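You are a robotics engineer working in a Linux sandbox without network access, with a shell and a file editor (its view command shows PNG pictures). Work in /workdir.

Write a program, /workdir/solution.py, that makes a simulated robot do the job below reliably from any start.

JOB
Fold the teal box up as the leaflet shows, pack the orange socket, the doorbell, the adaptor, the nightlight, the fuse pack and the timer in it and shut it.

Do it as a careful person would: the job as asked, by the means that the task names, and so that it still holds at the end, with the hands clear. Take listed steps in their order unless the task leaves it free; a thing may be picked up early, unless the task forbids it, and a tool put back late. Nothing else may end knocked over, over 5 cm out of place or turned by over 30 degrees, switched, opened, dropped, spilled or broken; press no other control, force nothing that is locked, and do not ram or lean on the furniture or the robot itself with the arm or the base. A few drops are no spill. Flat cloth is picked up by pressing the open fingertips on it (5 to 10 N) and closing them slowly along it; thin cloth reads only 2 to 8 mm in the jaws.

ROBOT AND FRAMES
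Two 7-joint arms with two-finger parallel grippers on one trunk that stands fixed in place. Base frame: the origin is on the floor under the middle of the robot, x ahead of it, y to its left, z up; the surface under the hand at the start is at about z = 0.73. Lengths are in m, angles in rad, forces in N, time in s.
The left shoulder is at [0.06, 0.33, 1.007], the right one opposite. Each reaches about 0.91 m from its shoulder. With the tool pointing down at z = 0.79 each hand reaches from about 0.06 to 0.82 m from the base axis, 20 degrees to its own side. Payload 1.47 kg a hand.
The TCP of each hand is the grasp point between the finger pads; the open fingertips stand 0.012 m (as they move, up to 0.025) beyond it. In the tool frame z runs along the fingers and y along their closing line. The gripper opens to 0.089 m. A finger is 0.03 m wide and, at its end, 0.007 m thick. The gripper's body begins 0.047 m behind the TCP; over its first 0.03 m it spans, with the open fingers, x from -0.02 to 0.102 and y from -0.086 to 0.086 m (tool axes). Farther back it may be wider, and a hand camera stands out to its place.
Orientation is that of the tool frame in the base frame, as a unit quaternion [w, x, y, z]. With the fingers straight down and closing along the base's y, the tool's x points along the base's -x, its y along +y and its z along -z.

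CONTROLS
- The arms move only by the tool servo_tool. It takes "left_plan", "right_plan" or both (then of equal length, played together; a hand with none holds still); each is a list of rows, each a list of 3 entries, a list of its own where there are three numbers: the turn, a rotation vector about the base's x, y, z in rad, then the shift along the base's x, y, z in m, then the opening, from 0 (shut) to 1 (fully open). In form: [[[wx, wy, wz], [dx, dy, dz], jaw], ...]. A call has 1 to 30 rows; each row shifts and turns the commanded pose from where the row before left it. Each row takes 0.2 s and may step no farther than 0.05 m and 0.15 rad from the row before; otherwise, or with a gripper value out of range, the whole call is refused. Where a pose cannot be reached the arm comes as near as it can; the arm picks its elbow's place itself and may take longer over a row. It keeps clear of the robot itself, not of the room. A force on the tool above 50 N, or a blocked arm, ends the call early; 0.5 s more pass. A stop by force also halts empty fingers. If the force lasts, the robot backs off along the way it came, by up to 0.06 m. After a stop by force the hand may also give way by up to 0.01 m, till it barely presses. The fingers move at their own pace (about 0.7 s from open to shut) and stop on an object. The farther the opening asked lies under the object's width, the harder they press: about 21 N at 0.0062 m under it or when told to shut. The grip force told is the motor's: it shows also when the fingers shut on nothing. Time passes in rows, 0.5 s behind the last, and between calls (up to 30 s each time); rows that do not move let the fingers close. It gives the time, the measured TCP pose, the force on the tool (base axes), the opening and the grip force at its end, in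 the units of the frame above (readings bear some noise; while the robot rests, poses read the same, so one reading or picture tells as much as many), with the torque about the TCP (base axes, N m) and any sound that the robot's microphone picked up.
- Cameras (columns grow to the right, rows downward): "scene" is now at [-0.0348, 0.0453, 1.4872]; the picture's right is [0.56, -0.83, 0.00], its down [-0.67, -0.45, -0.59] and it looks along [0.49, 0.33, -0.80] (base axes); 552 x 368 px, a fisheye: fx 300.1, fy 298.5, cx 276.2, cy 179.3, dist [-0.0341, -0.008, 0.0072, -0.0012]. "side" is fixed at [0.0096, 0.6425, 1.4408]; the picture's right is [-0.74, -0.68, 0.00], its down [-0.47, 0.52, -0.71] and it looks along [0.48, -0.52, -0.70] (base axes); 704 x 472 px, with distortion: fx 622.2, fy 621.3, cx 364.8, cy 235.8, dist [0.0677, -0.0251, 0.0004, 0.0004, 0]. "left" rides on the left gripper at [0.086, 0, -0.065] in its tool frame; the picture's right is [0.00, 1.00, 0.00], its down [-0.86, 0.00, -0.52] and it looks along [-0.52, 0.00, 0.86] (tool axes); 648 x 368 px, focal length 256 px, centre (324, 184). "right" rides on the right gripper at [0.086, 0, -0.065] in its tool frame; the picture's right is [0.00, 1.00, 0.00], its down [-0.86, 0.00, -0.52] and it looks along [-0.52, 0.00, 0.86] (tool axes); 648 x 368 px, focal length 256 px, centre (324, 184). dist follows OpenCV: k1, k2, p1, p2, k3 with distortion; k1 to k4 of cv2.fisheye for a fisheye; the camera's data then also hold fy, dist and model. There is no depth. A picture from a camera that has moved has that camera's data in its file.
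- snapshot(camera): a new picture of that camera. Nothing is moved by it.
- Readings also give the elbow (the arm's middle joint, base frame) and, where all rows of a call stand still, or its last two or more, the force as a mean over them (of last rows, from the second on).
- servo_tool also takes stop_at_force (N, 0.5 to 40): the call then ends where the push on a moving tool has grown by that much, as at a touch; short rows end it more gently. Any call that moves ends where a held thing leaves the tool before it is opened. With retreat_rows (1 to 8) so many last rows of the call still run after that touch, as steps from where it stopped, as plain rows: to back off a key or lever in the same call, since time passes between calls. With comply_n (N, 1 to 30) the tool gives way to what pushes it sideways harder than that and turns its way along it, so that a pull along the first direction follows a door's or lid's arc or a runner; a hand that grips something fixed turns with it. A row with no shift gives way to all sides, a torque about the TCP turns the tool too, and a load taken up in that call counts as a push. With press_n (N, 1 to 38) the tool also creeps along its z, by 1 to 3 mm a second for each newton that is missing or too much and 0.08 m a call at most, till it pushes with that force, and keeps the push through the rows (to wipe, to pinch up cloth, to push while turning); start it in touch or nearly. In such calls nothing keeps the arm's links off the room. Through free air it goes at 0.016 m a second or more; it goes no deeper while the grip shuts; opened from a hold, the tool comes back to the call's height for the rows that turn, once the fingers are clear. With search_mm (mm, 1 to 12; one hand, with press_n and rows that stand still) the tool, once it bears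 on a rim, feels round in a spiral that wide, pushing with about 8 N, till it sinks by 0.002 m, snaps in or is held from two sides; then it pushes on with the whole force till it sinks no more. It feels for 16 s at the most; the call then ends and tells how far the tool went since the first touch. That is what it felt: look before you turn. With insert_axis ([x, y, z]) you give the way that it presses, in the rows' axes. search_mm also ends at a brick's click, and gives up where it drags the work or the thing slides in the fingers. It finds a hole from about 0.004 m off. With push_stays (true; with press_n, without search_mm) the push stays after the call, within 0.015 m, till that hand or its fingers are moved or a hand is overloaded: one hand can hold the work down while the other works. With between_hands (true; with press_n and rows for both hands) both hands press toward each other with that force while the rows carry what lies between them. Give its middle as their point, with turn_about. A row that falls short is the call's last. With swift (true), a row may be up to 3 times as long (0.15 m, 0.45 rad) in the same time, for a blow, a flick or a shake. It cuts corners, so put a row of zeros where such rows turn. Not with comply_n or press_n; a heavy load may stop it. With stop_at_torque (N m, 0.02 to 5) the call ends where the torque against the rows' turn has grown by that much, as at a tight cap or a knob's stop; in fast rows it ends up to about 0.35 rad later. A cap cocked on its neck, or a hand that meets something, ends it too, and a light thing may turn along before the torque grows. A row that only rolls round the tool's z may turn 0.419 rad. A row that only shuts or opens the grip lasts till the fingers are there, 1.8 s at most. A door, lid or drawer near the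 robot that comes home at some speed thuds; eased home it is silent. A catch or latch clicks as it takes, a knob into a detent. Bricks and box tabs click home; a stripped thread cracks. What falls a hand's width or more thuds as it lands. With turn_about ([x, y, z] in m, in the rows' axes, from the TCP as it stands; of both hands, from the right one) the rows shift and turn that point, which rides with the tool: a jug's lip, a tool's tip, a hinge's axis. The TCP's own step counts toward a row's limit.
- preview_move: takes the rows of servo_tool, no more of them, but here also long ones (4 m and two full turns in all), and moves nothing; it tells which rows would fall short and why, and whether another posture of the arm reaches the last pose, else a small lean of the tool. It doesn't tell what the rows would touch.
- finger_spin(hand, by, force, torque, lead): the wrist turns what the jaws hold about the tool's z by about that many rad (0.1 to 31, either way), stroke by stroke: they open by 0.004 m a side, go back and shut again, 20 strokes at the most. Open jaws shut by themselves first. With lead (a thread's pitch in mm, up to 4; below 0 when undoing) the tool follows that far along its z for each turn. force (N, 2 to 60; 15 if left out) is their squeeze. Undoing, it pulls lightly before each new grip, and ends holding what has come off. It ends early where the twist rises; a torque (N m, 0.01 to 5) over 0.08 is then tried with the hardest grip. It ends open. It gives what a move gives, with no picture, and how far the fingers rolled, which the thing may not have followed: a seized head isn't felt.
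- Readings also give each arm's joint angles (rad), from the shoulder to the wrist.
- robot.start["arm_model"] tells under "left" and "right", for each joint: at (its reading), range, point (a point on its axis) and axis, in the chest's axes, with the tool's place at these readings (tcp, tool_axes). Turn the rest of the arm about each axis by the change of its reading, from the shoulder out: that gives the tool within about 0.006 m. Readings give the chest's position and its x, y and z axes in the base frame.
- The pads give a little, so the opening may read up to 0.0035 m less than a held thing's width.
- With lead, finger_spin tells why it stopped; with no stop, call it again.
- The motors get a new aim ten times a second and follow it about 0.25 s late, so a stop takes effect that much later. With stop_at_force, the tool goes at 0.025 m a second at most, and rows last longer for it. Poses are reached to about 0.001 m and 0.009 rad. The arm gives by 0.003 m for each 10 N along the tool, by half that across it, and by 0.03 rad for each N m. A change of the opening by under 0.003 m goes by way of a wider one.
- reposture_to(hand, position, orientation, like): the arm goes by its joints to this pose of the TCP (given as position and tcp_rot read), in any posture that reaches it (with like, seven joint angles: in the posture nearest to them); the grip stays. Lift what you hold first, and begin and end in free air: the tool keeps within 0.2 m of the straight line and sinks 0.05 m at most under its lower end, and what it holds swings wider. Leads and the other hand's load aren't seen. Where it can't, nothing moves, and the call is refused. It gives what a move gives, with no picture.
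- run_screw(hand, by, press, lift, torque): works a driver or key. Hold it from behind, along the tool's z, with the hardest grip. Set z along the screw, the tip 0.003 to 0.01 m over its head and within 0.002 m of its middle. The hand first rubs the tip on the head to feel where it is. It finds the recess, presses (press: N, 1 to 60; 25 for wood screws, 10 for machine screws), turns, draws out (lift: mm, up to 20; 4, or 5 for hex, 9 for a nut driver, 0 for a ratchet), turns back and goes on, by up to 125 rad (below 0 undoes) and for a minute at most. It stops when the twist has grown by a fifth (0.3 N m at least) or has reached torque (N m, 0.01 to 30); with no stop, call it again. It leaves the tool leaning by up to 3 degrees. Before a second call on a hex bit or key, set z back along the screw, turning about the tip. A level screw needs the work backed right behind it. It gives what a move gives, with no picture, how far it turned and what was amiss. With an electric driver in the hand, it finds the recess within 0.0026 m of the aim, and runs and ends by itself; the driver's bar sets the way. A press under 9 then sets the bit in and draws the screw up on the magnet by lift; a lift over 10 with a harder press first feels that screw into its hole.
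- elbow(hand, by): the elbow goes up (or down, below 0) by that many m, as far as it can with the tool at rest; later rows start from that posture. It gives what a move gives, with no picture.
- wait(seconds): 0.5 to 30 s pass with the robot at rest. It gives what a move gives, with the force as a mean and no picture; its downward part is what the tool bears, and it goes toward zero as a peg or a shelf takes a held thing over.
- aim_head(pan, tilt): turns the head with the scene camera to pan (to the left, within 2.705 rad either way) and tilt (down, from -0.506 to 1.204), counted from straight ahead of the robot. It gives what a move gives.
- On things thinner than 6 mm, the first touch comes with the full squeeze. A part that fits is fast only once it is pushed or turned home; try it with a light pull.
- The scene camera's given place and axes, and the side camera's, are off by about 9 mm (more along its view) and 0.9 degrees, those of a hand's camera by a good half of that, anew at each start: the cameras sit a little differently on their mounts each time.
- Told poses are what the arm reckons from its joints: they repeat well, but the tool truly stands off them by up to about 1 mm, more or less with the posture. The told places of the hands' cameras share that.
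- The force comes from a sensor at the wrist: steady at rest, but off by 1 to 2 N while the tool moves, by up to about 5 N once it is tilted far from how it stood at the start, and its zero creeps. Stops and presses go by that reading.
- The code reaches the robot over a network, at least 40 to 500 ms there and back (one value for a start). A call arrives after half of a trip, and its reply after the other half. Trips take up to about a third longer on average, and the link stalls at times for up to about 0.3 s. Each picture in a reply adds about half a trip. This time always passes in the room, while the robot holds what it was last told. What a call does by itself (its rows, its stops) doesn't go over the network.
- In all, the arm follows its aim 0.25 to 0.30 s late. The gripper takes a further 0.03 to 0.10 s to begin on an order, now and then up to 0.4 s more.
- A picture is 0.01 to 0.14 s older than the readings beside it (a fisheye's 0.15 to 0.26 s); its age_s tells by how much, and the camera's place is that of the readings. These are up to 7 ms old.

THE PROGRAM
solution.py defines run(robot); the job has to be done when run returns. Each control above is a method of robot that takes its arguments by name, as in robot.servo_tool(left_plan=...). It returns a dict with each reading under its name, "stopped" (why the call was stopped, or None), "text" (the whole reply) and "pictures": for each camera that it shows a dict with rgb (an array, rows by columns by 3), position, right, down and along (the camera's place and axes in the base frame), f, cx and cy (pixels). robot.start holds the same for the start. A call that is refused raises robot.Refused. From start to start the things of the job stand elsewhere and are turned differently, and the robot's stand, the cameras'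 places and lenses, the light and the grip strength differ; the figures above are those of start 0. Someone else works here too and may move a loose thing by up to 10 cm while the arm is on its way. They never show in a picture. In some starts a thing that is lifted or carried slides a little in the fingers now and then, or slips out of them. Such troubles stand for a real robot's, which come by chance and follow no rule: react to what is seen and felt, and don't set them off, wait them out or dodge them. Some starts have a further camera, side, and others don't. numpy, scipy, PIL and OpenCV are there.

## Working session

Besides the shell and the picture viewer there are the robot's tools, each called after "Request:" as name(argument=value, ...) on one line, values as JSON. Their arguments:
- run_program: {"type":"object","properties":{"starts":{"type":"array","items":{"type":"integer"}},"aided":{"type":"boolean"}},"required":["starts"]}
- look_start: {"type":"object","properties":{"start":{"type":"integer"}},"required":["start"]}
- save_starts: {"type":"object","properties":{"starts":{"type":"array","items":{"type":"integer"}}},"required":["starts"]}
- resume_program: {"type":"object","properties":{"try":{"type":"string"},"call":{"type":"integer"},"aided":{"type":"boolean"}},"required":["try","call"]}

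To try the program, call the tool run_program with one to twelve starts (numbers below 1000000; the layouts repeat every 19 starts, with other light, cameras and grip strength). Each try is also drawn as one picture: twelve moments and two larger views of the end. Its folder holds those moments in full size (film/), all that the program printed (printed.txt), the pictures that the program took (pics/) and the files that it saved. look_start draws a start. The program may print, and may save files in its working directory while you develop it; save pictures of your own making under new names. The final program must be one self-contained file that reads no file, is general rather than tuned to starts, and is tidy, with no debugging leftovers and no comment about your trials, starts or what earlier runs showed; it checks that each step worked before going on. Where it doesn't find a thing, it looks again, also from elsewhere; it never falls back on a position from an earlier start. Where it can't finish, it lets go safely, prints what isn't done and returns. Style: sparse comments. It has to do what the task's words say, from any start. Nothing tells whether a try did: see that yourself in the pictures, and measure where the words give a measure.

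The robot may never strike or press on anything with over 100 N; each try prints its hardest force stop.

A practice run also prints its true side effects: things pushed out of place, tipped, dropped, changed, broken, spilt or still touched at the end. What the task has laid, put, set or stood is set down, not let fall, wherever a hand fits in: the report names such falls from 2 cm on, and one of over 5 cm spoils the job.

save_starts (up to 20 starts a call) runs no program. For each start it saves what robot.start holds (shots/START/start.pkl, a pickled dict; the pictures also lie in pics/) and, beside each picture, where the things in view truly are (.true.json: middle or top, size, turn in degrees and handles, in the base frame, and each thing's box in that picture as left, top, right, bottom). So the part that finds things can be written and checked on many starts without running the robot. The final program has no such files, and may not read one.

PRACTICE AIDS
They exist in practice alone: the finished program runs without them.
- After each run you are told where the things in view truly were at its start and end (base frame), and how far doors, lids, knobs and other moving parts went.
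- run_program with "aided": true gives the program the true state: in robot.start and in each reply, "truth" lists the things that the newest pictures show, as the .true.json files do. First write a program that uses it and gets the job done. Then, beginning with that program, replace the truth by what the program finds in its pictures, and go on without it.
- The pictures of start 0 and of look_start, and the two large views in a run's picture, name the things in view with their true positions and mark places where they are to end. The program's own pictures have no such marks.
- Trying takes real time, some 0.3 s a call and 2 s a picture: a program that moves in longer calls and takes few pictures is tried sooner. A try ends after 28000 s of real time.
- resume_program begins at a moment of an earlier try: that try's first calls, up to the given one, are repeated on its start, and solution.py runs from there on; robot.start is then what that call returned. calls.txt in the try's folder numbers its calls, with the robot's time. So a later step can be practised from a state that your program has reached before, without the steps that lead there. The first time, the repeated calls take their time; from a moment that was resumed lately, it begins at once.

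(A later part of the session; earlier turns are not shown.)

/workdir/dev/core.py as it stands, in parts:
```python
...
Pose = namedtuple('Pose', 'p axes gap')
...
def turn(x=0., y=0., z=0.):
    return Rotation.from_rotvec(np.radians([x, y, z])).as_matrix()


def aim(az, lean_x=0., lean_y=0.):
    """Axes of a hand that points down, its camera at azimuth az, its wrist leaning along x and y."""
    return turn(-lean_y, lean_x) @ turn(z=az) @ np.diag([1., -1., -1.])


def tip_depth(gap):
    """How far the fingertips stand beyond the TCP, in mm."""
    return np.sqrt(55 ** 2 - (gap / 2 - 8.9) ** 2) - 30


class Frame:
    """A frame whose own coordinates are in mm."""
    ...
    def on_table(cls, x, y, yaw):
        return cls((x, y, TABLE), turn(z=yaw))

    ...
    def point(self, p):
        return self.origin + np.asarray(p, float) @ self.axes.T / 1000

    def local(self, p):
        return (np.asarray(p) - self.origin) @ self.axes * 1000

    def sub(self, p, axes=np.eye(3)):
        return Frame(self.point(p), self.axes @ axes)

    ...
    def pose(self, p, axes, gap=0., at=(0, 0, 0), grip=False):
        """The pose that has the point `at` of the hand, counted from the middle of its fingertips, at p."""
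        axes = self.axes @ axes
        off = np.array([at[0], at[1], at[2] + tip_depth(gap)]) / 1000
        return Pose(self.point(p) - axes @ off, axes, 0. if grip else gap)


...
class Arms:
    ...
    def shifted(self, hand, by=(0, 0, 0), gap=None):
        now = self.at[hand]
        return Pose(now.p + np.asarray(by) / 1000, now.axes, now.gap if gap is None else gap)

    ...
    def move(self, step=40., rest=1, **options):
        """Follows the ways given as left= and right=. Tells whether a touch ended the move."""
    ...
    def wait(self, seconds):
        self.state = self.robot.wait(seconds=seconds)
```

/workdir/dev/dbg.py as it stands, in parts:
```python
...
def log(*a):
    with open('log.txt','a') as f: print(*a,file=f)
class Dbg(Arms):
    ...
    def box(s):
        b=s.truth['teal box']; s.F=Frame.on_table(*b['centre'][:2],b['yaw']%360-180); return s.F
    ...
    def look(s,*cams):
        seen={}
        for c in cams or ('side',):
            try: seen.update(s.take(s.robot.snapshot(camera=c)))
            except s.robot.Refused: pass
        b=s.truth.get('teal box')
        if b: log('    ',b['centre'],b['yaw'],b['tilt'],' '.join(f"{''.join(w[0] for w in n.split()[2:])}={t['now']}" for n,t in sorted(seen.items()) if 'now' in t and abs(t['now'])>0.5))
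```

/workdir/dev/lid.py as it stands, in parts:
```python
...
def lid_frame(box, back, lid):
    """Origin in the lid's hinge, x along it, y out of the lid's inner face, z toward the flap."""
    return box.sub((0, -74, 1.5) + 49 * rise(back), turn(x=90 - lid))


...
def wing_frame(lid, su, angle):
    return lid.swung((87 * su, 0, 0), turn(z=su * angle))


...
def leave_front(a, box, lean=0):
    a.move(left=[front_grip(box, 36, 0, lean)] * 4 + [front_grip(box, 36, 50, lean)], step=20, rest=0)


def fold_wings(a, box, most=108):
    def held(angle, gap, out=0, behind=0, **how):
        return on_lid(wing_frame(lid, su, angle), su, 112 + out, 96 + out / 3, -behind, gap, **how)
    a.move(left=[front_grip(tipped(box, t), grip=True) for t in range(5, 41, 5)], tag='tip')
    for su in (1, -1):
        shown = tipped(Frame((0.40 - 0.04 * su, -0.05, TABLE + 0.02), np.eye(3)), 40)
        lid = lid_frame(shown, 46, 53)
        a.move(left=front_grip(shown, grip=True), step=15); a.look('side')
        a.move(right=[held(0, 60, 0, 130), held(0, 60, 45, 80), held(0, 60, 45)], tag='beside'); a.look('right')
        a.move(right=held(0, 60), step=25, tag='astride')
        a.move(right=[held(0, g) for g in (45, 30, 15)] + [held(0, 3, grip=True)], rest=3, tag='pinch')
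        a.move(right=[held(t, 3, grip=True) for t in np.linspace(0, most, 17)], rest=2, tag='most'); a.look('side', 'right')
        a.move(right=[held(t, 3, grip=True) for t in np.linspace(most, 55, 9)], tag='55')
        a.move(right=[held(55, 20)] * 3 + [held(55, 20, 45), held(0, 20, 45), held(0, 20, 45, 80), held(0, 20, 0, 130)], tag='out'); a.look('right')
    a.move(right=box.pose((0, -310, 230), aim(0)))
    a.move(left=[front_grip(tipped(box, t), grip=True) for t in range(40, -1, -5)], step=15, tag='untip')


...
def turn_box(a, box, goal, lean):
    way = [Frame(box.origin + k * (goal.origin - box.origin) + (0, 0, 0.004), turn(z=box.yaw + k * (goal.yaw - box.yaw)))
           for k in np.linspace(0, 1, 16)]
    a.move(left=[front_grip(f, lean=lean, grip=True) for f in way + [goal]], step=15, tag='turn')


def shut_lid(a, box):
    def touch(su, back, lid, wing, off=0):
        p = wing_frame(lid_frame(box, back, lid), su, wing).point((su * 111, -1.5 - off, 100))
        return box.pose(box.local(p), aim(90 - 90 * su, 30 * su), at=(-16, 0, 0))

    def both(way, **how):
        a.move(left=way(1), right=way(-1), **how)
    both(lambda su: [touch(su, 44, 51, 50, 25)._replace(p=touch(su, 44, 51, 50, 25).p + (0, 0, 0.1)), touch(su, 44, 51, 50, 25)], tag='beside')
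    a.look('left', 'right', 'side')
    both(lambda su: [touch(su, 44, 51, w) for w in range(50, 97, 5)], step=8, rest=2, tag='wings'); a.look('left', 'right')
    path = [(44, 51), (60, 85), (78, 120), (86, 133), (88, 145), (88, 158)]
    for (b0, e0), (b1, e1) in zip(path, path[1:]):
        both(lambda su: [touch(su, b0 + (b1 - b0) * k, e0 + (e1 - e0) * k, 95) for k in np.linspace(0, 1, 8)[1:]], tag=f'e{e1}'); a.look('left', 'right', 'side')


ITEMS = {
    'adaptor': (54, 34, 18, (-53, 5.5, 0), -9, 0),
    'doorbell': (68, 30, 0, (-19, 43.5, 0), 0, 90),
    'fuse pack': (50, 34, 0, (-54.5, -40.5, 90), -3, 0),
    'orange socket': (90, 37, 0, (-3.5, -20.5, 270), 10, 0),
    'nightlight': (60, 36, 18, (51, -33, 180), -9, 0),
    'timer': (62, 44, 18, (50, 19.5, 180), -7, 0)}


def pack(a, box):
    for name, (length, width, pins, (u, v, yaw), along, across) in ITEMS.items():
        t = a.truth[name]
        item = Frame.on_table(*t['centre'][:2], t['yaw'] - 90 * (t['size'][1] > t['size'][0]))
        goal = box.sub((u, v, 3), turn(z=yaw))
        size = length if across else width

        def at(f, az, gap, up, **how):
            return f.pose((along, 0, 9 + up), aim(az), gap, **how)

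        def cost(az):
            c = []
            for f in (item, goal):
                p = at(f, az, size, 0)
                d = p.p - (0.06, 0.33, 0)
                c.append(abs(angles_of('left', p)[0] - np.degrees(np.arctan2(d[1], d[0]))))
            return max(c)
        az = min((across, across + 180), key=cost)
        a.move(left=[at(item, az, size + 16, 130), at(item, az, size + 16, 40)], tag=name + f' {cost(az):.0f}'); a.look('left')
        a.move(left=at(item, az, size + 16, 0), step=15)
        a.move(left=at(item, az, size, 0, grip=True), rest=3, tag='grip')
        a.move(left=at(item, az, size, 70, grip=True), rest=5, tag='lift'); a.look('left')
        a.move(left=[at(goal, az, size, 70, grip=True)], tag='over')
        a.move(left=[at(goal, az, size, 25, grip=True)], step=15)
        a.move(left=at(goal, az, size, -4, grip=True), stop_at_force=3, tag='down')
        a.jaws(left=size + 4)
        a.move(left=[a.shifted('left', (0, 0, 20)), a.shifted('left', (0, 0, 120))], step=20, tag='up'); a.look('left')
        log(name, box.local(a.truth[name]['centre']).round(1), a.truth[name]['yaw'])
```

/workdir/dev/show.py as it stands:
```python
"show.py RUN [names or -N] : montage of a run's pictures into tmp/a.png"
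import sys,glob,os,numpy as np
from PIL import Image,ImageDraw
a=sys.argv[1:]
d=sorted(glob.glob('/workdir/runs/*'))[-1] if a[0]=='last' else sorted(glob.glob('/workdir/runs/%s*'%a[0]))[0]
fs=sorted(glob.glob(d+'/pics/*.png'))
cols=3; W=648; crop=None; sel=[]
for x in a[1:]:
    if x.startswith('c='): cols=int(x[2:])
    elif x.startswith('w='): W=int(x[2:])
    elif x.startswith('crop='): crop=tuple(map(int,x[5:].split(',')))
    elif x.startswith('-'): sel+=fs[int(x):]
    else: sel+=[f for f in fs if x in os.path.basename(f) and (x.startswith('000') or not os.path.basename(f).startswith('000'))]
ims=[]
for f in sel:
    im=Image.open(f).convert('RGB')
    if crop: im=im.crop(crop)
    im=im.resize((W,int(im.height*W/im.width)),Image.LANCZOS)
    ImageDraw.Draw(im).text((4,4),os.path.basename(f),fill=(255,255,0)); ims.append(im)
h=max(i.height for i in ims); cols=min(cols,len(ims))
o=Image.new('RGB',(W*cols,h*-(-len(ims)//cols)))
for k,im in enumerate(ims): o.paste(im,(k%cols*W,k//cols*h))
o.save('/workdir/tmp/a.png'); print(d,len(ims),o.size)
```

```bash
cd /workdir; python3 - <<'E'
s=open('dev/lid.py').read()
a=s.index('ITEMS = {'); b=s.index('def pack')
s=s[:a]+'''ITEMS = {
    'adaptor': (54, 34, 18, (-2, 33.5, 90), -8, 0),
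    'timer': (62, 44, 18, (-52, 16.5, 0), -12, 0),
    'orange socket': (90, 37, 0, (38, -14, 0), 17, 0),
    'nightlight': (60, 36, 18, (-41.5, -37.5, 270), -9, 0),
    'doorbell': (68, 30, 0, (25, -52.5, 0), 0, 90),
    'fuse pack': (50, 34, 0, (46.5, 35.5, 270), 5, 0)}


'''+s[b:]
s=s.replace('''        t = a.truth[name]
        item =''','''        a.look('side')
        t = a.truth[name]
        item =''')
s=s.replace('''        a.move(left=at(item, az, size + 16, 0), step=15)''','''        t = a.truth[name]
        item = Frame.on_table(*t['centre'][:2], t['yaw'] - 90 * (t['size'][1] > t['size'][0]))
        a.move(left=[at(item, az, size + 16, 40), at(item, az, size + 16, 0)], step=15)''')
s=s.replace("path = [(44, 51), (60, 85), (78, 120), (86, 133), (88, 145), (88, 158)]","path = [(44, 51), (58, 90), (72, 120), (77, 133), (80, 145), (83, 160)]")
s=s.replace('''tag=f'e{e1}'); a.look('left', 'right', 'side')
''','''tag=f'e{e1}'); a.look('left', 'right', 'side')
    a.wait(20)
    both(lambda su: [touch(su, 83, 160, 90, off) for off in (0, 3, 6, 12)], rest=3, tag='off'); a.look('left', 'right', 'side')
    a.wait(5); a.look('left', 'right', 'side')
''')
open('dev/lid.py','w').write(s)
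E
cat > dev/e1.py <<'E'
def run(robot):
    a=Dbg(robot); a.look('side','scene'); box=a.box()
    a.move(right=Pose(np.array([0.35,-0.42,1.0]),aim(0),0))
    goal=Frame.on_table(0.38,-0.06,90)
    turn_box(a,box,goal,-30); leave_front(a,goal,-30)
    a.move(left=a.shifted('left',(0,0,100)))
    a.look('side','scene'); box=a.box()
    pack(a,box)
    a.look('side','scene'); box=a.box()
    shut_lid(a,box)
E
dev/mk dev/lid.py dev/e1.py
```

```text
(no output)
```

Request:
resume_program(try="035_start9", call=218, aided=true)

```text
start 9: the program ran to its end; ended at 722 s after 126 calls; force stops 0; side effects: fuse pack was let fall 2 cm into its place; picture: runs/036_start9/film.png
truly, at the start (base frame, m): teal box middle [0.422, -0.035, 0.731], turned -175.0 degrees; orange socket middle [0.419, 0.262, 0.74], turned -180.0 degrees; teal box inside top [0.422, -0.037, 0.733], turned -175.0 degrees; doorbell middle [0.429, 0.384, 0.74], turned -91.0 degrees; adaptor middle [0.618, 0.311, 0.74], turned -179.0 degrees; nightlight middle [0.321, 0.336, 0.74], turned 120.0 degrees; fuse pack middle [0.469, 0.206, 0.74], turned -88.0 degrees; timer middle [0.543, 0.212, 0.74], turned 88.0 degrees; teal box left side middle [0.538, -0.025, 0.731], turned to 0.0 degrees (shut 90.0, open 0.0); teal box front wall middle [0.413, 0.063, 0.731], turned to -0.0 degrees (shut 90.0, open 0.0); teal box back wall middle [0.431, -0.133, 0.731], turned to -0.0 degrees (shut 90.0, open 0.0); teal box left front ear middle [0.529, 0.075, 0.731], turned to -0.0 degrees (shut 90.0, open 0.0); teal box left back ear middle [0.546, -0.122, 0.731], turned to 0.0 degrees (shut 90.0, open 0.0); teal box wall top middle [0.411, 0.091, 0.731], turned to -0.0 degrees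 (shut 90.0, open 0.0); teal box inner wall middle [0.408, 0.118, 0.731], turned to -0.0 degrees (shut 90.0, open 0.0); teal box right side middle [0.306, -0.045, 0.731], turned to 0.0 degrees (shut 90.0, open 0.0)
truly, at the end (base frame, m): teal box middle [0.372, -0.061, 0.731], turned -89.0 degrees; orange socket middle [0.384, -0.024, 0.743], turned 91.0 degrees; teal box inside top [0.374, -0.061, 0.733], turned -89.0 degrees; doorbell middle [0.422, -0.033, 0.743], turned 91.0 degrees; adaptor middle [0.336, -0.064, 0.743], turned -89.0 degrees; nightlight middle [0.411, -0.104, 0.743], turned 87.0 degrees; fuse pack middle [0.331, -0.014, 0.758], turned 83.0 degrees; timer middle [0.356, -0.112, 0.743], turned -179.0 degrees; teal box left side middle [0.371, 0.031, 0.756], turned to 89.2 degrees (shut 90.0, open 0.0); teal box right side middle [0.373, -0.152, 0.756], turned to 91.5 degrees (shut 90.0, open 0.0); teal box left back ear middle [0.44, 0.004, 0.756], turned to 94.1 degrees (shut 90.0, open 0.0); teal box right back ear middle [0.443, -0.124, 0.755], turned to 90.4 degrees (shut 90.0, open 0.0); teal box wall top middle [0.301, -0.062, 0.781], turned to 82.3 degrees (shut 90.0, open 0.0); teal box inner wall middle [0.305, -0.062, 0.757], turned to 96.8 degrees (shut 90.0, open 0.0); teal box front wall middle [0.298, -0.062, 0.756], turned to 89.5 degrees (shut 90.0, open 0.0); teal box right lid wing middle [0.515, -0.157, 0.83], turned to 56.4 degrees (shut 90.0, open 0.0)
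truly, parts that move: teal box left side turns from 90 (shut) to 0 (open) degrees: 0 at the start, 0 to 89.4 on the way, 89.2 at the end; teal box front wall turns from 90 (shut) to 0 (open) degrees: -0 at the start, -0 to 89.9 on the way, 89.5 at the end; teal box back wall turns from 90 (shut) to 0 (open) degrees: -0 at the start, -0 to 43.8 on the way, 43.4 at the end; teal box left front ear turns from 90 (shut) to 0 (open) degrees: -0 at the start, -0 to 89.6 on the way, 89.6 at the end; teal box left back ear turns from 90 (shut) to 0 (open) degrees: 0 at the start, 0 to 97.1 on the way, 94.1 at the end; teal box wall top turns from 90 (shut) to 0 (open) degrees: -0 at the start, -0 to 82.6 on the way, 82.3 at the end; teal box inner wall turns from 90 (shut) to 0 (open) degrees: -0 at the start, -0 to 98.2 on the way, 96.8 at the end; teal box right side turns from 90 (shut) to 0 (open) degrees: 0 at the start, 0 to 91.6 on the way, 91.5 at the end
```

```bash
cd /workdir; dev/L 300 | grep -v "^\[[0-9.]*\] |l" | grep -A100 -E "beside"; dev/L | grep -E "down|^[a-z]"
```

```text
[673.3] beside |l [146.9 -171. 126.1] e[-1.8 0.1 -1. ] F[0.7 -0.2 -0.1] gap 0.0 |r [-149. -169.4 127.7] e[-0.3 1.7 0.6] F[0.3 -0.2 -0.6] gap 0.0
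 [0.375, -0.061, 0.731] -89.0 0 bw=40.3 lbe=94.1 llw=55.0 ls=89.2 l=6.2 lf=60.3 rbe=89.7 rlw=54.9
[677.6] wings |l [112. -154.1 141.1] e[-0.4 -0.6 -0.3] F[3.6 -0.4 0.3] gap 0.0 |r [-112.8 -152.3 142.5] e[-0.4 1.2 1.1] F[-2.9 0.5 -0.7] gap 0.0
 [0.376, -0.061, 0.731] -89.0 0 bw=43.4 lbe=94.1 llw=92.2 ls=89.2 l=5.9 lf=60.3 rbe=89.7 rlw=92.4
[680.2] e90 |l [111.7 -76.2 156.1] e[-0.7 -0.2 0. ] F[2.8 -0.1 1.4] gap 0.0 |r [-113.1 -74.1 157.3] e[-0.7 1.8 1.2] F[-2.5 -0.6 0. ] gap 0.0
 [0.376, -0.061, 0.731] -89.0 0 lbe=94.1 llw=93.5 ls=89.2 l=13.0 lf=60.3 rbe=89.7 rlw=91.3 rs=91.5
[683.1] e120 |l [111.9 -18.8 135.7] e[-0.5 -0.4 -0. ] F[2.8 -0.3 1.4] gap 0.0 |r [-113.2 -16.5 137. ] e[-0.8 1.8 1.3] F[-2.3 -0.4 -0.2] gap 0.0
 [0.375, -0.061, 0.731] -89.0 0 lbe=94.1 llw=93.1 ls=89.2 l=16.7 lf=60.3 rbe=90.1 rlw=91.2 rs=91.5
[686.0] e133 |l [112.1 0. 119.2] e[-0.3 -0.7 0.2] F[2.7 -0.4 0.6] gap 0.0 |r [-112.7 2.3 120.5] e[-0.3 1.5 1.5] F[-2.4 -0.9 0.1] gap 0.0
 [0.373, -0.061, 0.731] -89.0 0 lbe=94.1 llw=92.0 ls=89.2 l=28.2 lf=60.3 rbe=90.4 rlw=92.1 rs=91.5
[688.8] e145 |l [111.8 12.8 100.1] e[-0.6 -0.4 -0.3] F[2.2 0.1 1.3] gap 0.0 |r [-112.4 14.8 101.4] e[0. 1.6 1. ] F[-1.6 0.3 0. ] gap 0.0
 [0.372, -0.061, 0.731] -89.0 0 lbe=94.1 llw=92.1 ls=89.2 l=37.1 lf=60.2 rbe=90.4 rlw=91.6 rs=91.5
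[691.7] e160 |l [111.1 22.1 74.6] e[-1.3 -0.2 -0.2] F[0.7 0.1 -0.2] gap 0.0 |r [-112.3 23.8 75.9] e[0.1 1.5 1.1] F[0.1 0.1 -0.7] gap 0.0
 [0.372, -0.061, 0.731] -89.0 0 fw=89.5 iw=96.8 lbe=94.1 lfe=89.6 ls=89.2 rbe=90.4 rs=91.5 wt=82.3
[715.0] off |l [125.2 21.8 74.9] e[-1.3 -0.4 0.1] F[0.4 0.1 0.1] gap 0.0 |r [-126.1 23.5 75.8] e[0.4 1.3 1. ] F[0.4 -0. -0.7] gap 0.0
 [0.372, -0.061, 0.731] -89.0 0 fw=89.5 iw=96.8 lbe=94.1 ls=89.2 rbe=90.4 rlw=56.4 rs=91.5 wt=82.3
 [0.372, -0.061, 0.731] -89.0 0 fw=89.5 iw=96.8 lbe=94.1 ls=89.2 rbe=90.4 rlw=56.4 rs=91.5 wt=82.3
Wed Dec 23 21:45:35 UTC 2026
[550.8] down |l [-2.9 25.6 34.3] e[0. 0. 0.] F[0.4 0.4 0.6] gap 33.9 || touch
adaptor [-3. 35. 13.] -90.0
[570.7] down |l [-63.4 16. 33.3] e[0. 0. 0.] F[0.7 0.3 0.7] gap 44.1 || touch
timer [-50. 16. 13.] 180.0
[591.2] down |l [55.4 -13.8 35. ] e[0. 0. 0.] F[0.4 0.1 0.5] gap 36.9 || touch
orange socket [37. -14. 13.] 90.0
[611.6] down |l [-41. -29.5 58.1] e[0. 0. 0.] F[0.9 1.2 -0.6] gap 36.0 || touch
nightlight [-42. -40. 13.] 88.0
[635.0] down |l [24.9 -51.6 27.8] e[0. 0. 0.] F[0.3 0.4 0. ] gap 68.1 || touch
doorbell [25. -51. 13.] 90.0
[659.6] down |l [46.6 28.6 60.3] e[0. 0. 0.] F[0.6 0.3 -0.4] gap 33.9 || touch
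fuse pack [47. 44. 28.] 83.0
```

```bash
cd /workdir; python3 dev/show.py last -21 c=3 w=520
```

```text
/workdir/runs/036_start9 21 (1560, 2436)
```

View /workdir/tmp/a.png

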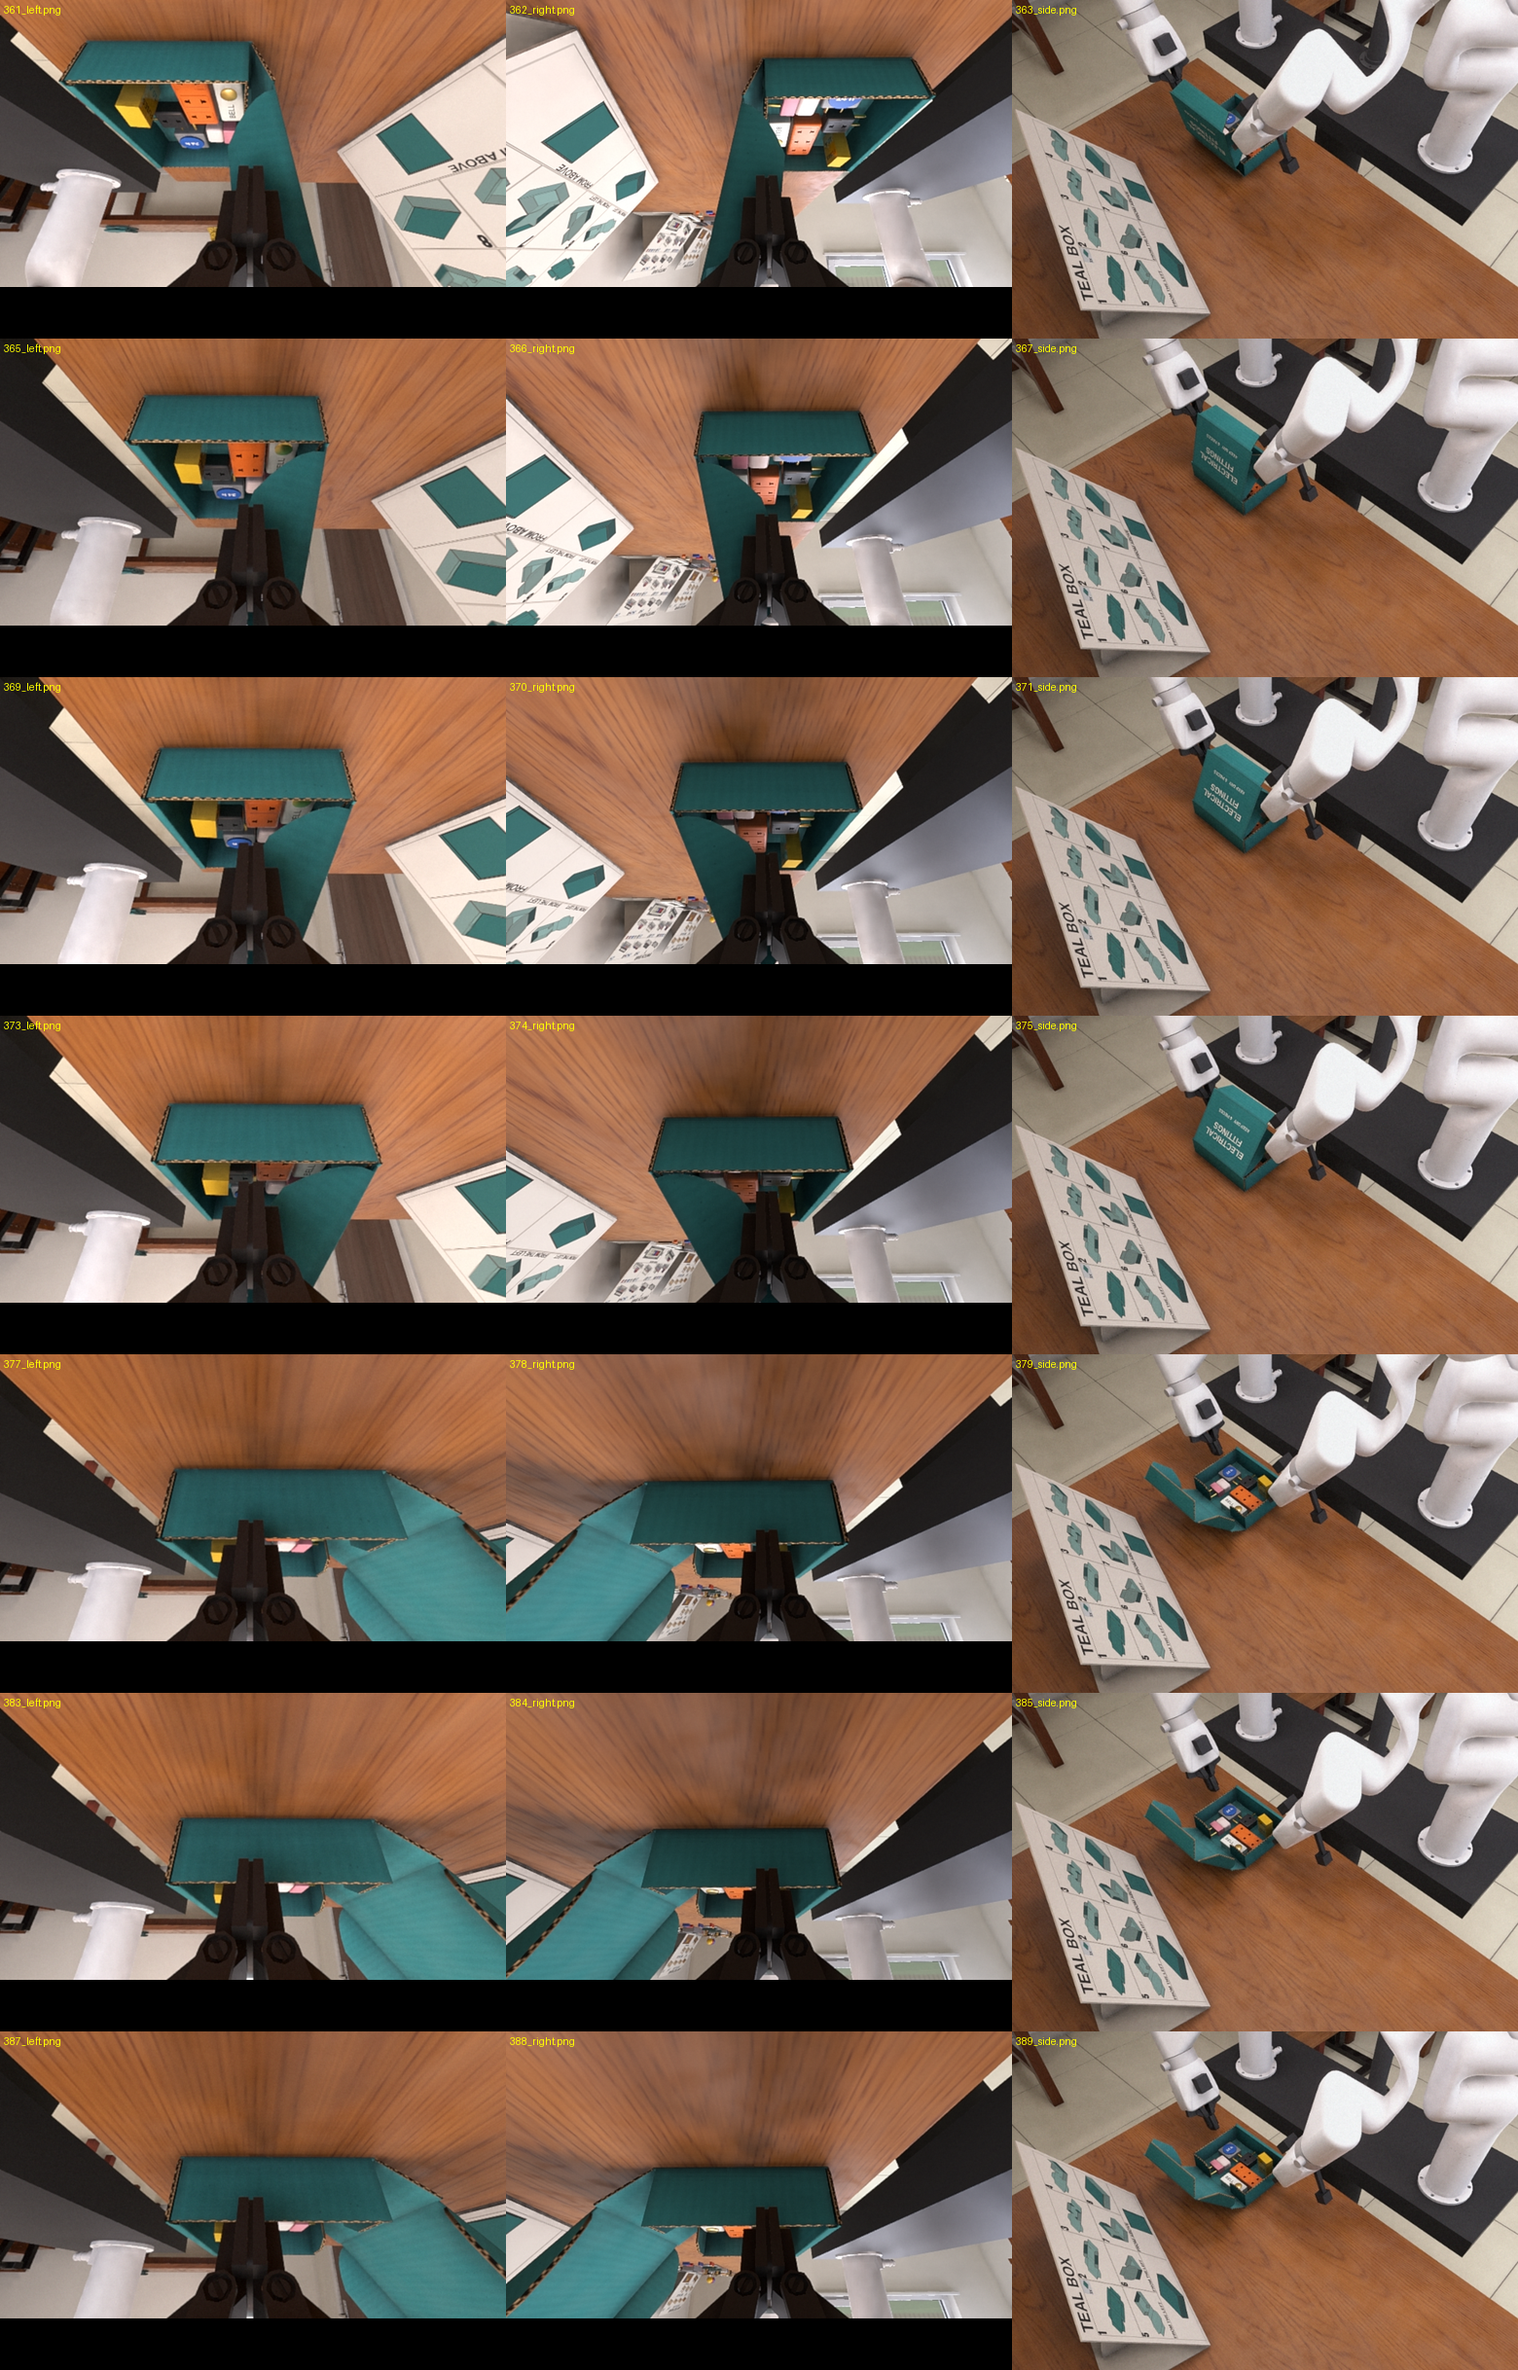

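```bash
cd /workdir
cat > tmp/fork.py <<'E'
exec(open('dev/core.py').read()); exec(open('dev/lid.py').read())
box=Frame((0,0,0),np.eye(3))
X,Z,Y=np.meshgrid(np.linspace(-16,16,17),np.linspace(0,50,26),[0,1])
for e in (51,65,80,95,110,125,135,145,160,170):
    lid=lid_frame(box,min(89,44+(e-51)*.8),e)
    lv=np.interp(e,[51,110,160],[-32,0,0]); phi=np.interp(e,[51,110,160],[35,30,28]); L=15
    for gap in range(10,88):
        ax=turn(0,L)@turn(x=-lv)@turn(z=-phi)@np.diag([1.,-1,-1])
        ax=aim(-phi,L,lv)
        p=box.pose(box.local(lid.point((87.5,24,100))),ax,gap,at=(-16,-gap/2,0))
        pts=lambda sg:lid.local(p.p+np.stack([X,sg*(gap/2+Y*(7+.44*Z)),tip_depth(gap)-Z],-1).reshape(-1,3)@p.axes.T/1000)
        A=pts(1); B=pts(-1); m=(A[:,0]<88.5)&(A[:,2]<140)
        if m.any() and A[m,1].max()<-1.5:
            k=A[m][A[m,1].argmax()]
            print(e,round(lv),round(phi),gap,'A minu',A[:,0].min().round(),'contact',k.round(),'B minu',B[B[:,0].argmin()].round(),'B zmin',box.local(lid.point(B))[:,2].min().round()); break
E
python3 tmp/fork.py; grep -n "66[0-9]\.\|67[0-9]\." runs/036_start9/calls.txt
```

```text
51 -32 35 39 A minu 58.0 contact [ 71.  -2. 138.] B minu [ 88.  24. 100.] B zmin 112.0
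65 -24 34 32 A minu 64.0 contact [ 78.  -2. 140.] B minu [ 88.  24. 100.] B zmin 129.0
80 -16 33 31 A minu 67.0 contact [ 70.  -2. 102.] B minu [ 88.  24. 100.] B zmin 138.0
95 -8 31 30 A minu 68.0 contact [72. -2. 98.] B minu [ 88.  24. 100.] B zmin 138.0
110 0 30 30 A minu 70.0 contact [73. -2. 95.] B minu [ 87.  24. 100.] B zmin 128.0
125 0 29 33 A minu 69.0 contact [72. -2. 87.] B minu [ 88.  24. 100.] B zmin 111.0
135 0 29 37 A minu 67.0 contact [70. -2. 80.] B minu [ 88.  24. 100.] B zmin 96.0
145 0 29 43 A minu 64.0 contact [68. -2. 72.] B minu [ 88.  24. 100.] B zmin 80.0
160 0 28 66 A minu 54.0 contact [85. -2. 31.] B minu [ 87.  24. 100.] B zmin 54.0
303:303 660.9 s servo_tool
304:304 663.0 s servo_tool
305:305 663.1 s snapshot
306:306 663.3 s snapshot
307:307 663.5 s snapshot
308:308 670.2 s servo_tool
309:309 673.3 s servo_tool
310:310 673.4 s snapshot
311:311 673.6 s snapshot
312:312 673.8 s snapshot
313:313 677.6 s servo_tool
314:314 677.7 s snapshot
315:315 677.9 s snapshot
```

```bash
cd /workdir; cat > tmp/layout.py <<'E'
import numpy as np, sys, time
from scipy.optimize import linprog
I={'socket':(90,37,0,0),'bell':(68,30,0,1),'fuse':(50,34,0,1),'adaptor':(54,34,18,0),'night':(60,36,18,0),'timer':(62,44,18,0)}
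N=list(I); K=int(sys.argv[2])
def rects(n,rot,grip,off,push):
    L,W,P,_=I[n]
    body=[(-L/2,L/2-P,-W/2,W/2)]+([(L/2-P,L/2,-12,12)] if P else [])
    e=lambda s,t:t if s!=push else t+12
    if grip==0:
        c=-P/2+off*(L-P-32)/2*(0.2 if push else 0.6)
        f=lambda t:[(c-16,c+16,W/2,W/2+e(1,t)),(c-16,c+16,-W/2-e(-1,t),-W/2)]; d=(0,push)
    else: f=lambda t:[(L/2,L/2+e(1,t),-16,16),(-L/2-e(-1,t),-L/2,-16,16)]; d=(push,0)
    def R(rs):
        for _ in range(rot): rs=[(-r[3],-r[2],r[0],r[1]) for r in rs]
        return rs
    for _ in range(rot): d=(-d[1],d[0])
    return R(body),R(f(13.5)),R(f(25)),np.array(d)
def solve(order,cfg,pos):
    G={n:rects(n,*cfg[n]) for n in N}; ix={n:3*i for i,n in enumerate(N)}
    A=[];b=[]
    def con(terms,rhs):
        r=np.zeros(19); r[18]=1
        for k,v in terms: r[k]+=v
        A.append(r); b.append(rhs)
    for n in N:
        i=ix[n]
        for rs,lim,d in ((G[n][0],(-85.5,85.5,-69.5,62.5),(0,0)),(G[n][2],(-90,90,-70,66.5),G[n][3])):
            for r in rs:
                for k in (0,1):
                    con([(i+k,-1),(i+2,-d[k])],r[2*k]-lim[2*k]);con([(i+k,1),(i+2,d[k])],lim[2*k+1]-r[2*k+1])
    for i,n in enumerate(order):
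        for m in order[:i]:
            for rs,dd in ((G[n][0],np.zeros(2)),(G[n][1]+(G[n][0] if G[n][3].any() else []),G[n][3])):
              for r in rs:
                for q in G[m][0]:
                    d=pos[n][:2]+dd*pos[n][2]-pos[m][:2]
                    o=[(d[0]+r[0]-q[1],0,1,r[0]-q[1]),(-d[0]+q[0]-r[1],0,-1,q[0]-r[1]),(d[1]+r[2]-q[3],1,1,r[2]-q[3]),(-d[1]+q[2]-r[3],1,-1,q[2]-r[3])]
                    _,k,s,c=max(o); con([(ix[n]+k,-s),(ix[n]+2,-s*dd[k]),(ix[m]+k,s)],c)
    c=np.zeros(19);c[18]=-1; c[2:18:3]=0.001
    r=linprog(c,A_ub=A,b_ub=b,bounds=[(None,None),(None,None),(0,32)]*6+[(None,None)])
    return r.x[18],{n:r.x[ix[n]:ix[n]+3] for n in N}
rng=np.random.default_rng(int(sys.argv[1])); best=-99; t0=time.time()
rc=lambda n,p=1:(rng.integers(4),rng.integers(1+I[n][3]),rng.integers(-1,2),p*rng.integers(-1,2))
while time.time()-t0<260:
    order=list(rng.permutation(N)); cfg={n:rc(n,0) for n in N}; pos={n:np.r_[rng.uniform(-1,1,2)*(60,45),15] for n in N}
    s,pos=solve(order,cfg,pos)
    for it in range(3000):
        o,c,p=list(order),dict(cfg),dict(pos); k=rng.random(); n,m=rng.choice(N,2,replace=False)
        if k<.25: o.remove(n); o.insert(rng.integers(6),n)
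        elif k<.65: c[n]=rc(n)
        elif k<.8: p[n],p[m]=p[m],p[n]
        else: p[n]=p[n]+np.r_[rng.normal(0,25,2),0]
        if sum(x[3]!=0 for x in c.values())>K: continue
        t,p=solve(o,c,p)
        if t>s+np.log(rng.random())*1.0*(1-it/3000): s,order,cfg,pos=t,o,c,p
        if s>best+1e-6: best=s; B=(K,round(s,1),[(str(n),tuple(map(int,cfg[n])),pos[n].round(1).tolist()) for n in order])
print(B)
E
(python3 tmp/layout.py 1 2 & python3 tmp/layout.py 2 3; wait; python3 tmp/layout.py 3 4 & python3 tmp/layout.py 4 5; wait)
```

```text
(3, np.float64(4.0), [('timer', (1, 0, 1, -1), [-52.5, -34.5, 13.5]), ('bell', (0, 1, -1, 0), [27.0, 43.5, 0.0]), ('socket', (1, 0, 0, 1), [63.0, -20.5, 20.5]), ('night', (2, 0, 1, -1), [10.5, -34.3, 11.3]), ('fuse', (0, 1, 0, 0), [2.0, 4.7, 0.0]), ('adaptor', (3, 0, -1, 0), [-44.0, 31.5, 0.0])])
(2, np.float64(3.8), [('night', (0, 0, 1, 1), [51.8, -46.8, 23.5]), ('socket', (2, 0, 0, -1), [-36.8, -47.2, 24.5]), ('bell', (0, 1, -1, 0), [0.0, 43.8, 0.0]), ('fuse', (1, 0, 1, 0), [-1.0, -0.0, 0.0]), ('adaptor', (0, 0, -1, 0), [-54.8, 5.5, 0.0]), ('timer', (2, 0, -1, 0), [50.8, 10.5, 0.0])])
(4, np.float64(4.2), [('bell', (1, 0, 1, 1), [66.0, -31.3, 20.2]), ('adaptor', (2, 0, 0, -1), [9.8, -45.0, 21.2]), ('timer', (3, 0, 1, 0), [34.8, 27.3, 0.0]), ('night', (0, 0, -1, 1), [-51.3, -47.3, 24.5]), ('socket', (2, 0, 1, 1), [-36.3, 32.8, 14.0]), ('fuse', (2, 1, -1, 0), [-19.8, -6.8, 0.0])])
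(5, np.float64(5.0), [('bell', (2, 0, -1, -1), [-46.5, -49.5, 24.5]), ('socket', (1, 0, 0, 1), [62.0, -19.5, 20.5]), ('adaptor', (0, 0, 0, -1), [11.5, 40.0, 20.5]), ('night', (0, 0, 0, -1), [-50.5, 27.5, 9.0]), ('fuse', (2, 1, 1, -1), [-53.5, -12.5, 18.5]), ('timer', (2, 0, 0, 0), [7.5, -17.5, 0.0])])
```

```bash
cd /workdir; python3 - <<'E'
s=open('dev/lid.py').read()
a=s.index('def shut_lid'); b=s.index('def pack')
s=s[:a]+'''def shut_lid(a, box):
    def fork(su, e, wing=92, off=0, wider=0, up=0):
        lid = lid_frame(box, min(89, 44 + (e - 51) * 0.8), e)
        r = np.interp(e, [145, 162], [24, 14])
        axes = aim(90 - su * (90 + np.interp(e, [51, 110], [35, 30])), 18 * su, np.interp(e, [51, 110, 160], [-32, 0, 8]))
        gap = np.interp(e, [51, 65, 80, 125, 145, 162], [39, 32, 30, 31, 38, 40]) + wider
        p = wing_frame(lid, su, wing).point((su * (87 + r), -1.5, 100))
        return box.pose(box.local(p) + (su * off, 0, up), axes, gap, at=(-16, -su * gap / 2, 0))

    def both(way, **how):
        a.move(left=way(1), right=way(-1), **how)
    both(lambda su: [fork(su, 51, 55, 40, 12, 110), fork(su, 51, 55, 40, 12)], tag='beside')
    a.look('left', 'right', 'side')
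    both(lambda su: [fork(su, 51, w, 0, 12) for w in range(55, 93, 6)], step=8, rest=2, tag='wings'); a.look('left', 'right')
    path = [51, 80, 110, 130, 145, 162]
    for e0, e1 in zip(path, path[1:]):
        both(lambda su: [fork(su, e, wider=np.interp(e, [51, 65], [12, 0])) for e in np.linspace(e0, e1, 8)[1:]], tag=f'e{e1}'); a.look('left', 'right', 'side')
    a.wait(20)
    both(lambda su: [fork(su, 162, off=4), fork(su, 162, off=4, up=8)], rest=3, tag='off'); a.look('left', 'right', 'side')
    both(lambda su: [fork(su, 162, off=4, up=16)], rest=3, tag='off'); a.look('left', 'right', 'side')


ITEMS = {
    'nightlight': (60, 36, 18, (50, -50, 0), -9, 0, 27),
    'orange socket': (90, 37, 0, (-36, -49.5, 0), 0, 0, 27),
    'doorbell': (68, 30, 0, (-5, 44.5, 0), 0, 90, 0),
    'fuse pack': (50, 34, 0, (-4, -0.5, 90), 0, 0, 0),
    'adaptor': (54, 34, 18, (-54, 4, 0), -9, 0, 0),
    'timer': (62, 44, 18, (50, 10, 180), -9, 0, 0)}


'''+s[b:]
s=s.replace("along, across) in ITEMS","along, across, push) in ITEMS").replace("box.sub((u, v, 3), turn(z=yaw))","box.sub((u, v + push, 3), turn(z=yaw))")
s=s.replace('''        a.move(left=at(goal, az, size, -4, grip=True), stop_at_force=3, tag='down')''','''        a.move(left=at(goal, az, size, -3, grip=True), stop_at_force=5, tag='down')''')
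s=s.replace('''        a.move(left=[a.shifted('left', (0, 0, 20)), a.shifted('left', (0, 0, 120))], step=20, tag='up'); a.look('left')
''','''        if push:
            axes = box.axes.T @ a.at['left'].axes
            finger = lambda d, z: box.pose((u + along / 2, v + width / 2 + 12 + d, z), axes)
            a.move(left=[a.shifted('left', (0, 0, 28))], step=15, rest=0)
            a.move(left=[finger(push + 7, 40)] * 2 + [finger(push + 7, 12)], step=15)
            a.move(left=[finger(0, 12)], step=5, tag='push')
            a.move(left=[finger(5, 14)], rest=0)
        a.move(left=[a.shifted('left', (0, 0, 20)), a.shifted('left', (0, 0, 120))], step=20, tag='up'); a.look('left')
''')
open('dev/lid.py','w').write(s)
E
cat > dev/e1.py <<'E'
def run(robot):
    a=Dbg(robot); a.look('side','scene'); box=a.box()
    pack(a,box)
    a.look('side','scene'); box=a.box()
    shut_lid(a,box)
E
dev/mk dev/lid.py dev/e1.py; grep -n "5[23][0-9]\." runs/036_start9/calls.txt | tail -9
```

```text
222:222 525.8 s servo_tool
223:223 527.1 s servo_tool
224:224 529.6 s servo_tool
225:225 531.0 s servo_tool
226:226 531.2 s snapshot
227:227 531.4 s snapshot
228:228 531.6 s snapshot
229:229 538.3 s servo_tool
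230:230 538.4 s snapshot
```

Request:
resume_program(try="036_start9", call=226, aided=true)

```text
start 9: the program ran to its end; ended at 723 s after 126 calls; force stops 0; side effects: none; picture: runs/037_start9/film.png
truly, at the start (base frame, m): teal box middle [0.422, -0.035, 0.731], turned -175.0 degrees; orange socket middle [0.419, 0.262, 0.74], turned -180.0 degrees; teal box inside top [0.422, -0.037, 0.733], turned -175.0 degrees; doorbell middle [0.429, 0.384, 0.74], turned -91.0 degrees; adaptor middle [0.618, 0.311, 0.74], turned -179.0 degrees; nightlight middle [0.321, 0.336, 0.74], turned 120.0 degrees; fuse pack middle [0.469, 0.206, 0.74], turned -88.0 degrees; timer middle [0.543, 0.212, 0.74], turned 88.0 degrees; teal box left side middle [0.538, -0.025, 0.731], turned to 0.0 degrees (shut 90.0, open 0.0); teal box front wall middle [0.413, 0.063, 0.731], turned to -0.0 degrees (shut 90.0, open 0.0); teal box back wall middle [0.431, -0.133, 0.731], turned to -0.0 degrees (shut 90.0, open 0.0); teal box left front ear middle [0.529, 0.075, 0.731], turned to -0.0 degrees (shut 90.0, open 0.0); teal box left back ear middle [0.546, -0.122, 0.731], turned to 0.0 degrees (shut 90.0, open 0.0); teal box wall top middle [0.411, 0.091, 0.731], turned to -0.0 degrees (shut 90.0, open 0.0); teal box inner wall middle [0.408, 0.118, 0.731], turned to -0.0 degrees (shut 90.0, open 0.0); teal box right side middle [0.306, -0.045, 0.731], turned to 0.0 degrees (shut 90.0, open 0.0)
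truly, at the end (base frame, m): teal box middle [0.373, -0.065, 0.731], turned -91.0 degrees; teal box right lid wing middle [0.372, -0.153, 0.796], turned to 86.8 degrees (shut 90.0, open 0.0); teal box left lid wing middle [0.376, 0.023, 0.796], turned to 86.8 degrees (shut 90.0, open 0.0); teal box right side middle [0.371, -0.157, 0.756], turned to 88.8 degrees (shut 90.0, open 0.0); teal box left side middle [0.375, 0.027, 0.756], turned to 88.8 degrees (shut 90.0, open 0.0); teal box lid middle [0.385, -0.065, 0.811], turned to 63.4 degrees (shut 90.0, open 0.0); teal box left back ear middle [0.445, -0.002, 0.757], turned to 90.1 degrees (shut 90.0, open 0.0); teal box right back ear middle [0.442, -0.131, 0.757], turned to 90.1 degrees (shut 90.0, open 0.0); teal box lid flap middle [0.306, -0.063, 0.83], turned to 60.2 degrees (shut 90.0, open 0.0); teal box wall top middle [0.302, -0.063, 0.781], turned to 82.3 degrees (shut 90.0, open 0.0); teal box back wall middle [0.447, -0.067, 0.756], turned to 90.5 degrees (shut 90.0, open 0.0); teal box inner wall middle [0.306, -0.063, 0.757], turned to 96.8 degrees (shut 90.0, open 0.0); teal box front wall middle [0.299, -0.063, 0.756], turned to 89.5 degrees (shut 90.0, open 0.0); box leaflet middle [0.753, -0.003, 0.863], turned -105.0 degrees
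truly, parts that move: teal box left side turns from 90 (shut) to 0 (open) degrees: 0 at the start, 0 to 89.3 on the way, 88.8 at the end; teal box front wall turns from 90 (shut) to 0 (open) degrees: -0 at the start, -0 to 89.7 on the way, 89.5 at the end; teal box back wall turns from 90 (shut) to 0 (open) degrees: -0 at the start, -0 to 90.5 on the way, 90.5 at the end; teal box left front ear turns from 90 (shut) to 0 (open) degrees: -0 at the start, -0 to 89.6 on the way, 89.6 at the end; teal box left back ear turns from 90 (shut) to 0 (open) degrees: 0 at the start, 0 to 96.9 on the way, 90.1 at the end; teal box wall top turns from 90 (shut) to 0 (open) degrees: -0 at the start, -0 to 82.6 on the way, 82.3 at the end; teal box inner wall turns from 90 (shut) to 0 (open) degrees: -0 at the start, -0 to 97.9 on the way, 96.8 at the end; teal box right side turns from 90 (shut) to 0 (open) degrees: 0 at the start, 0 to 89.4 on the way, 88.8 at the end
```

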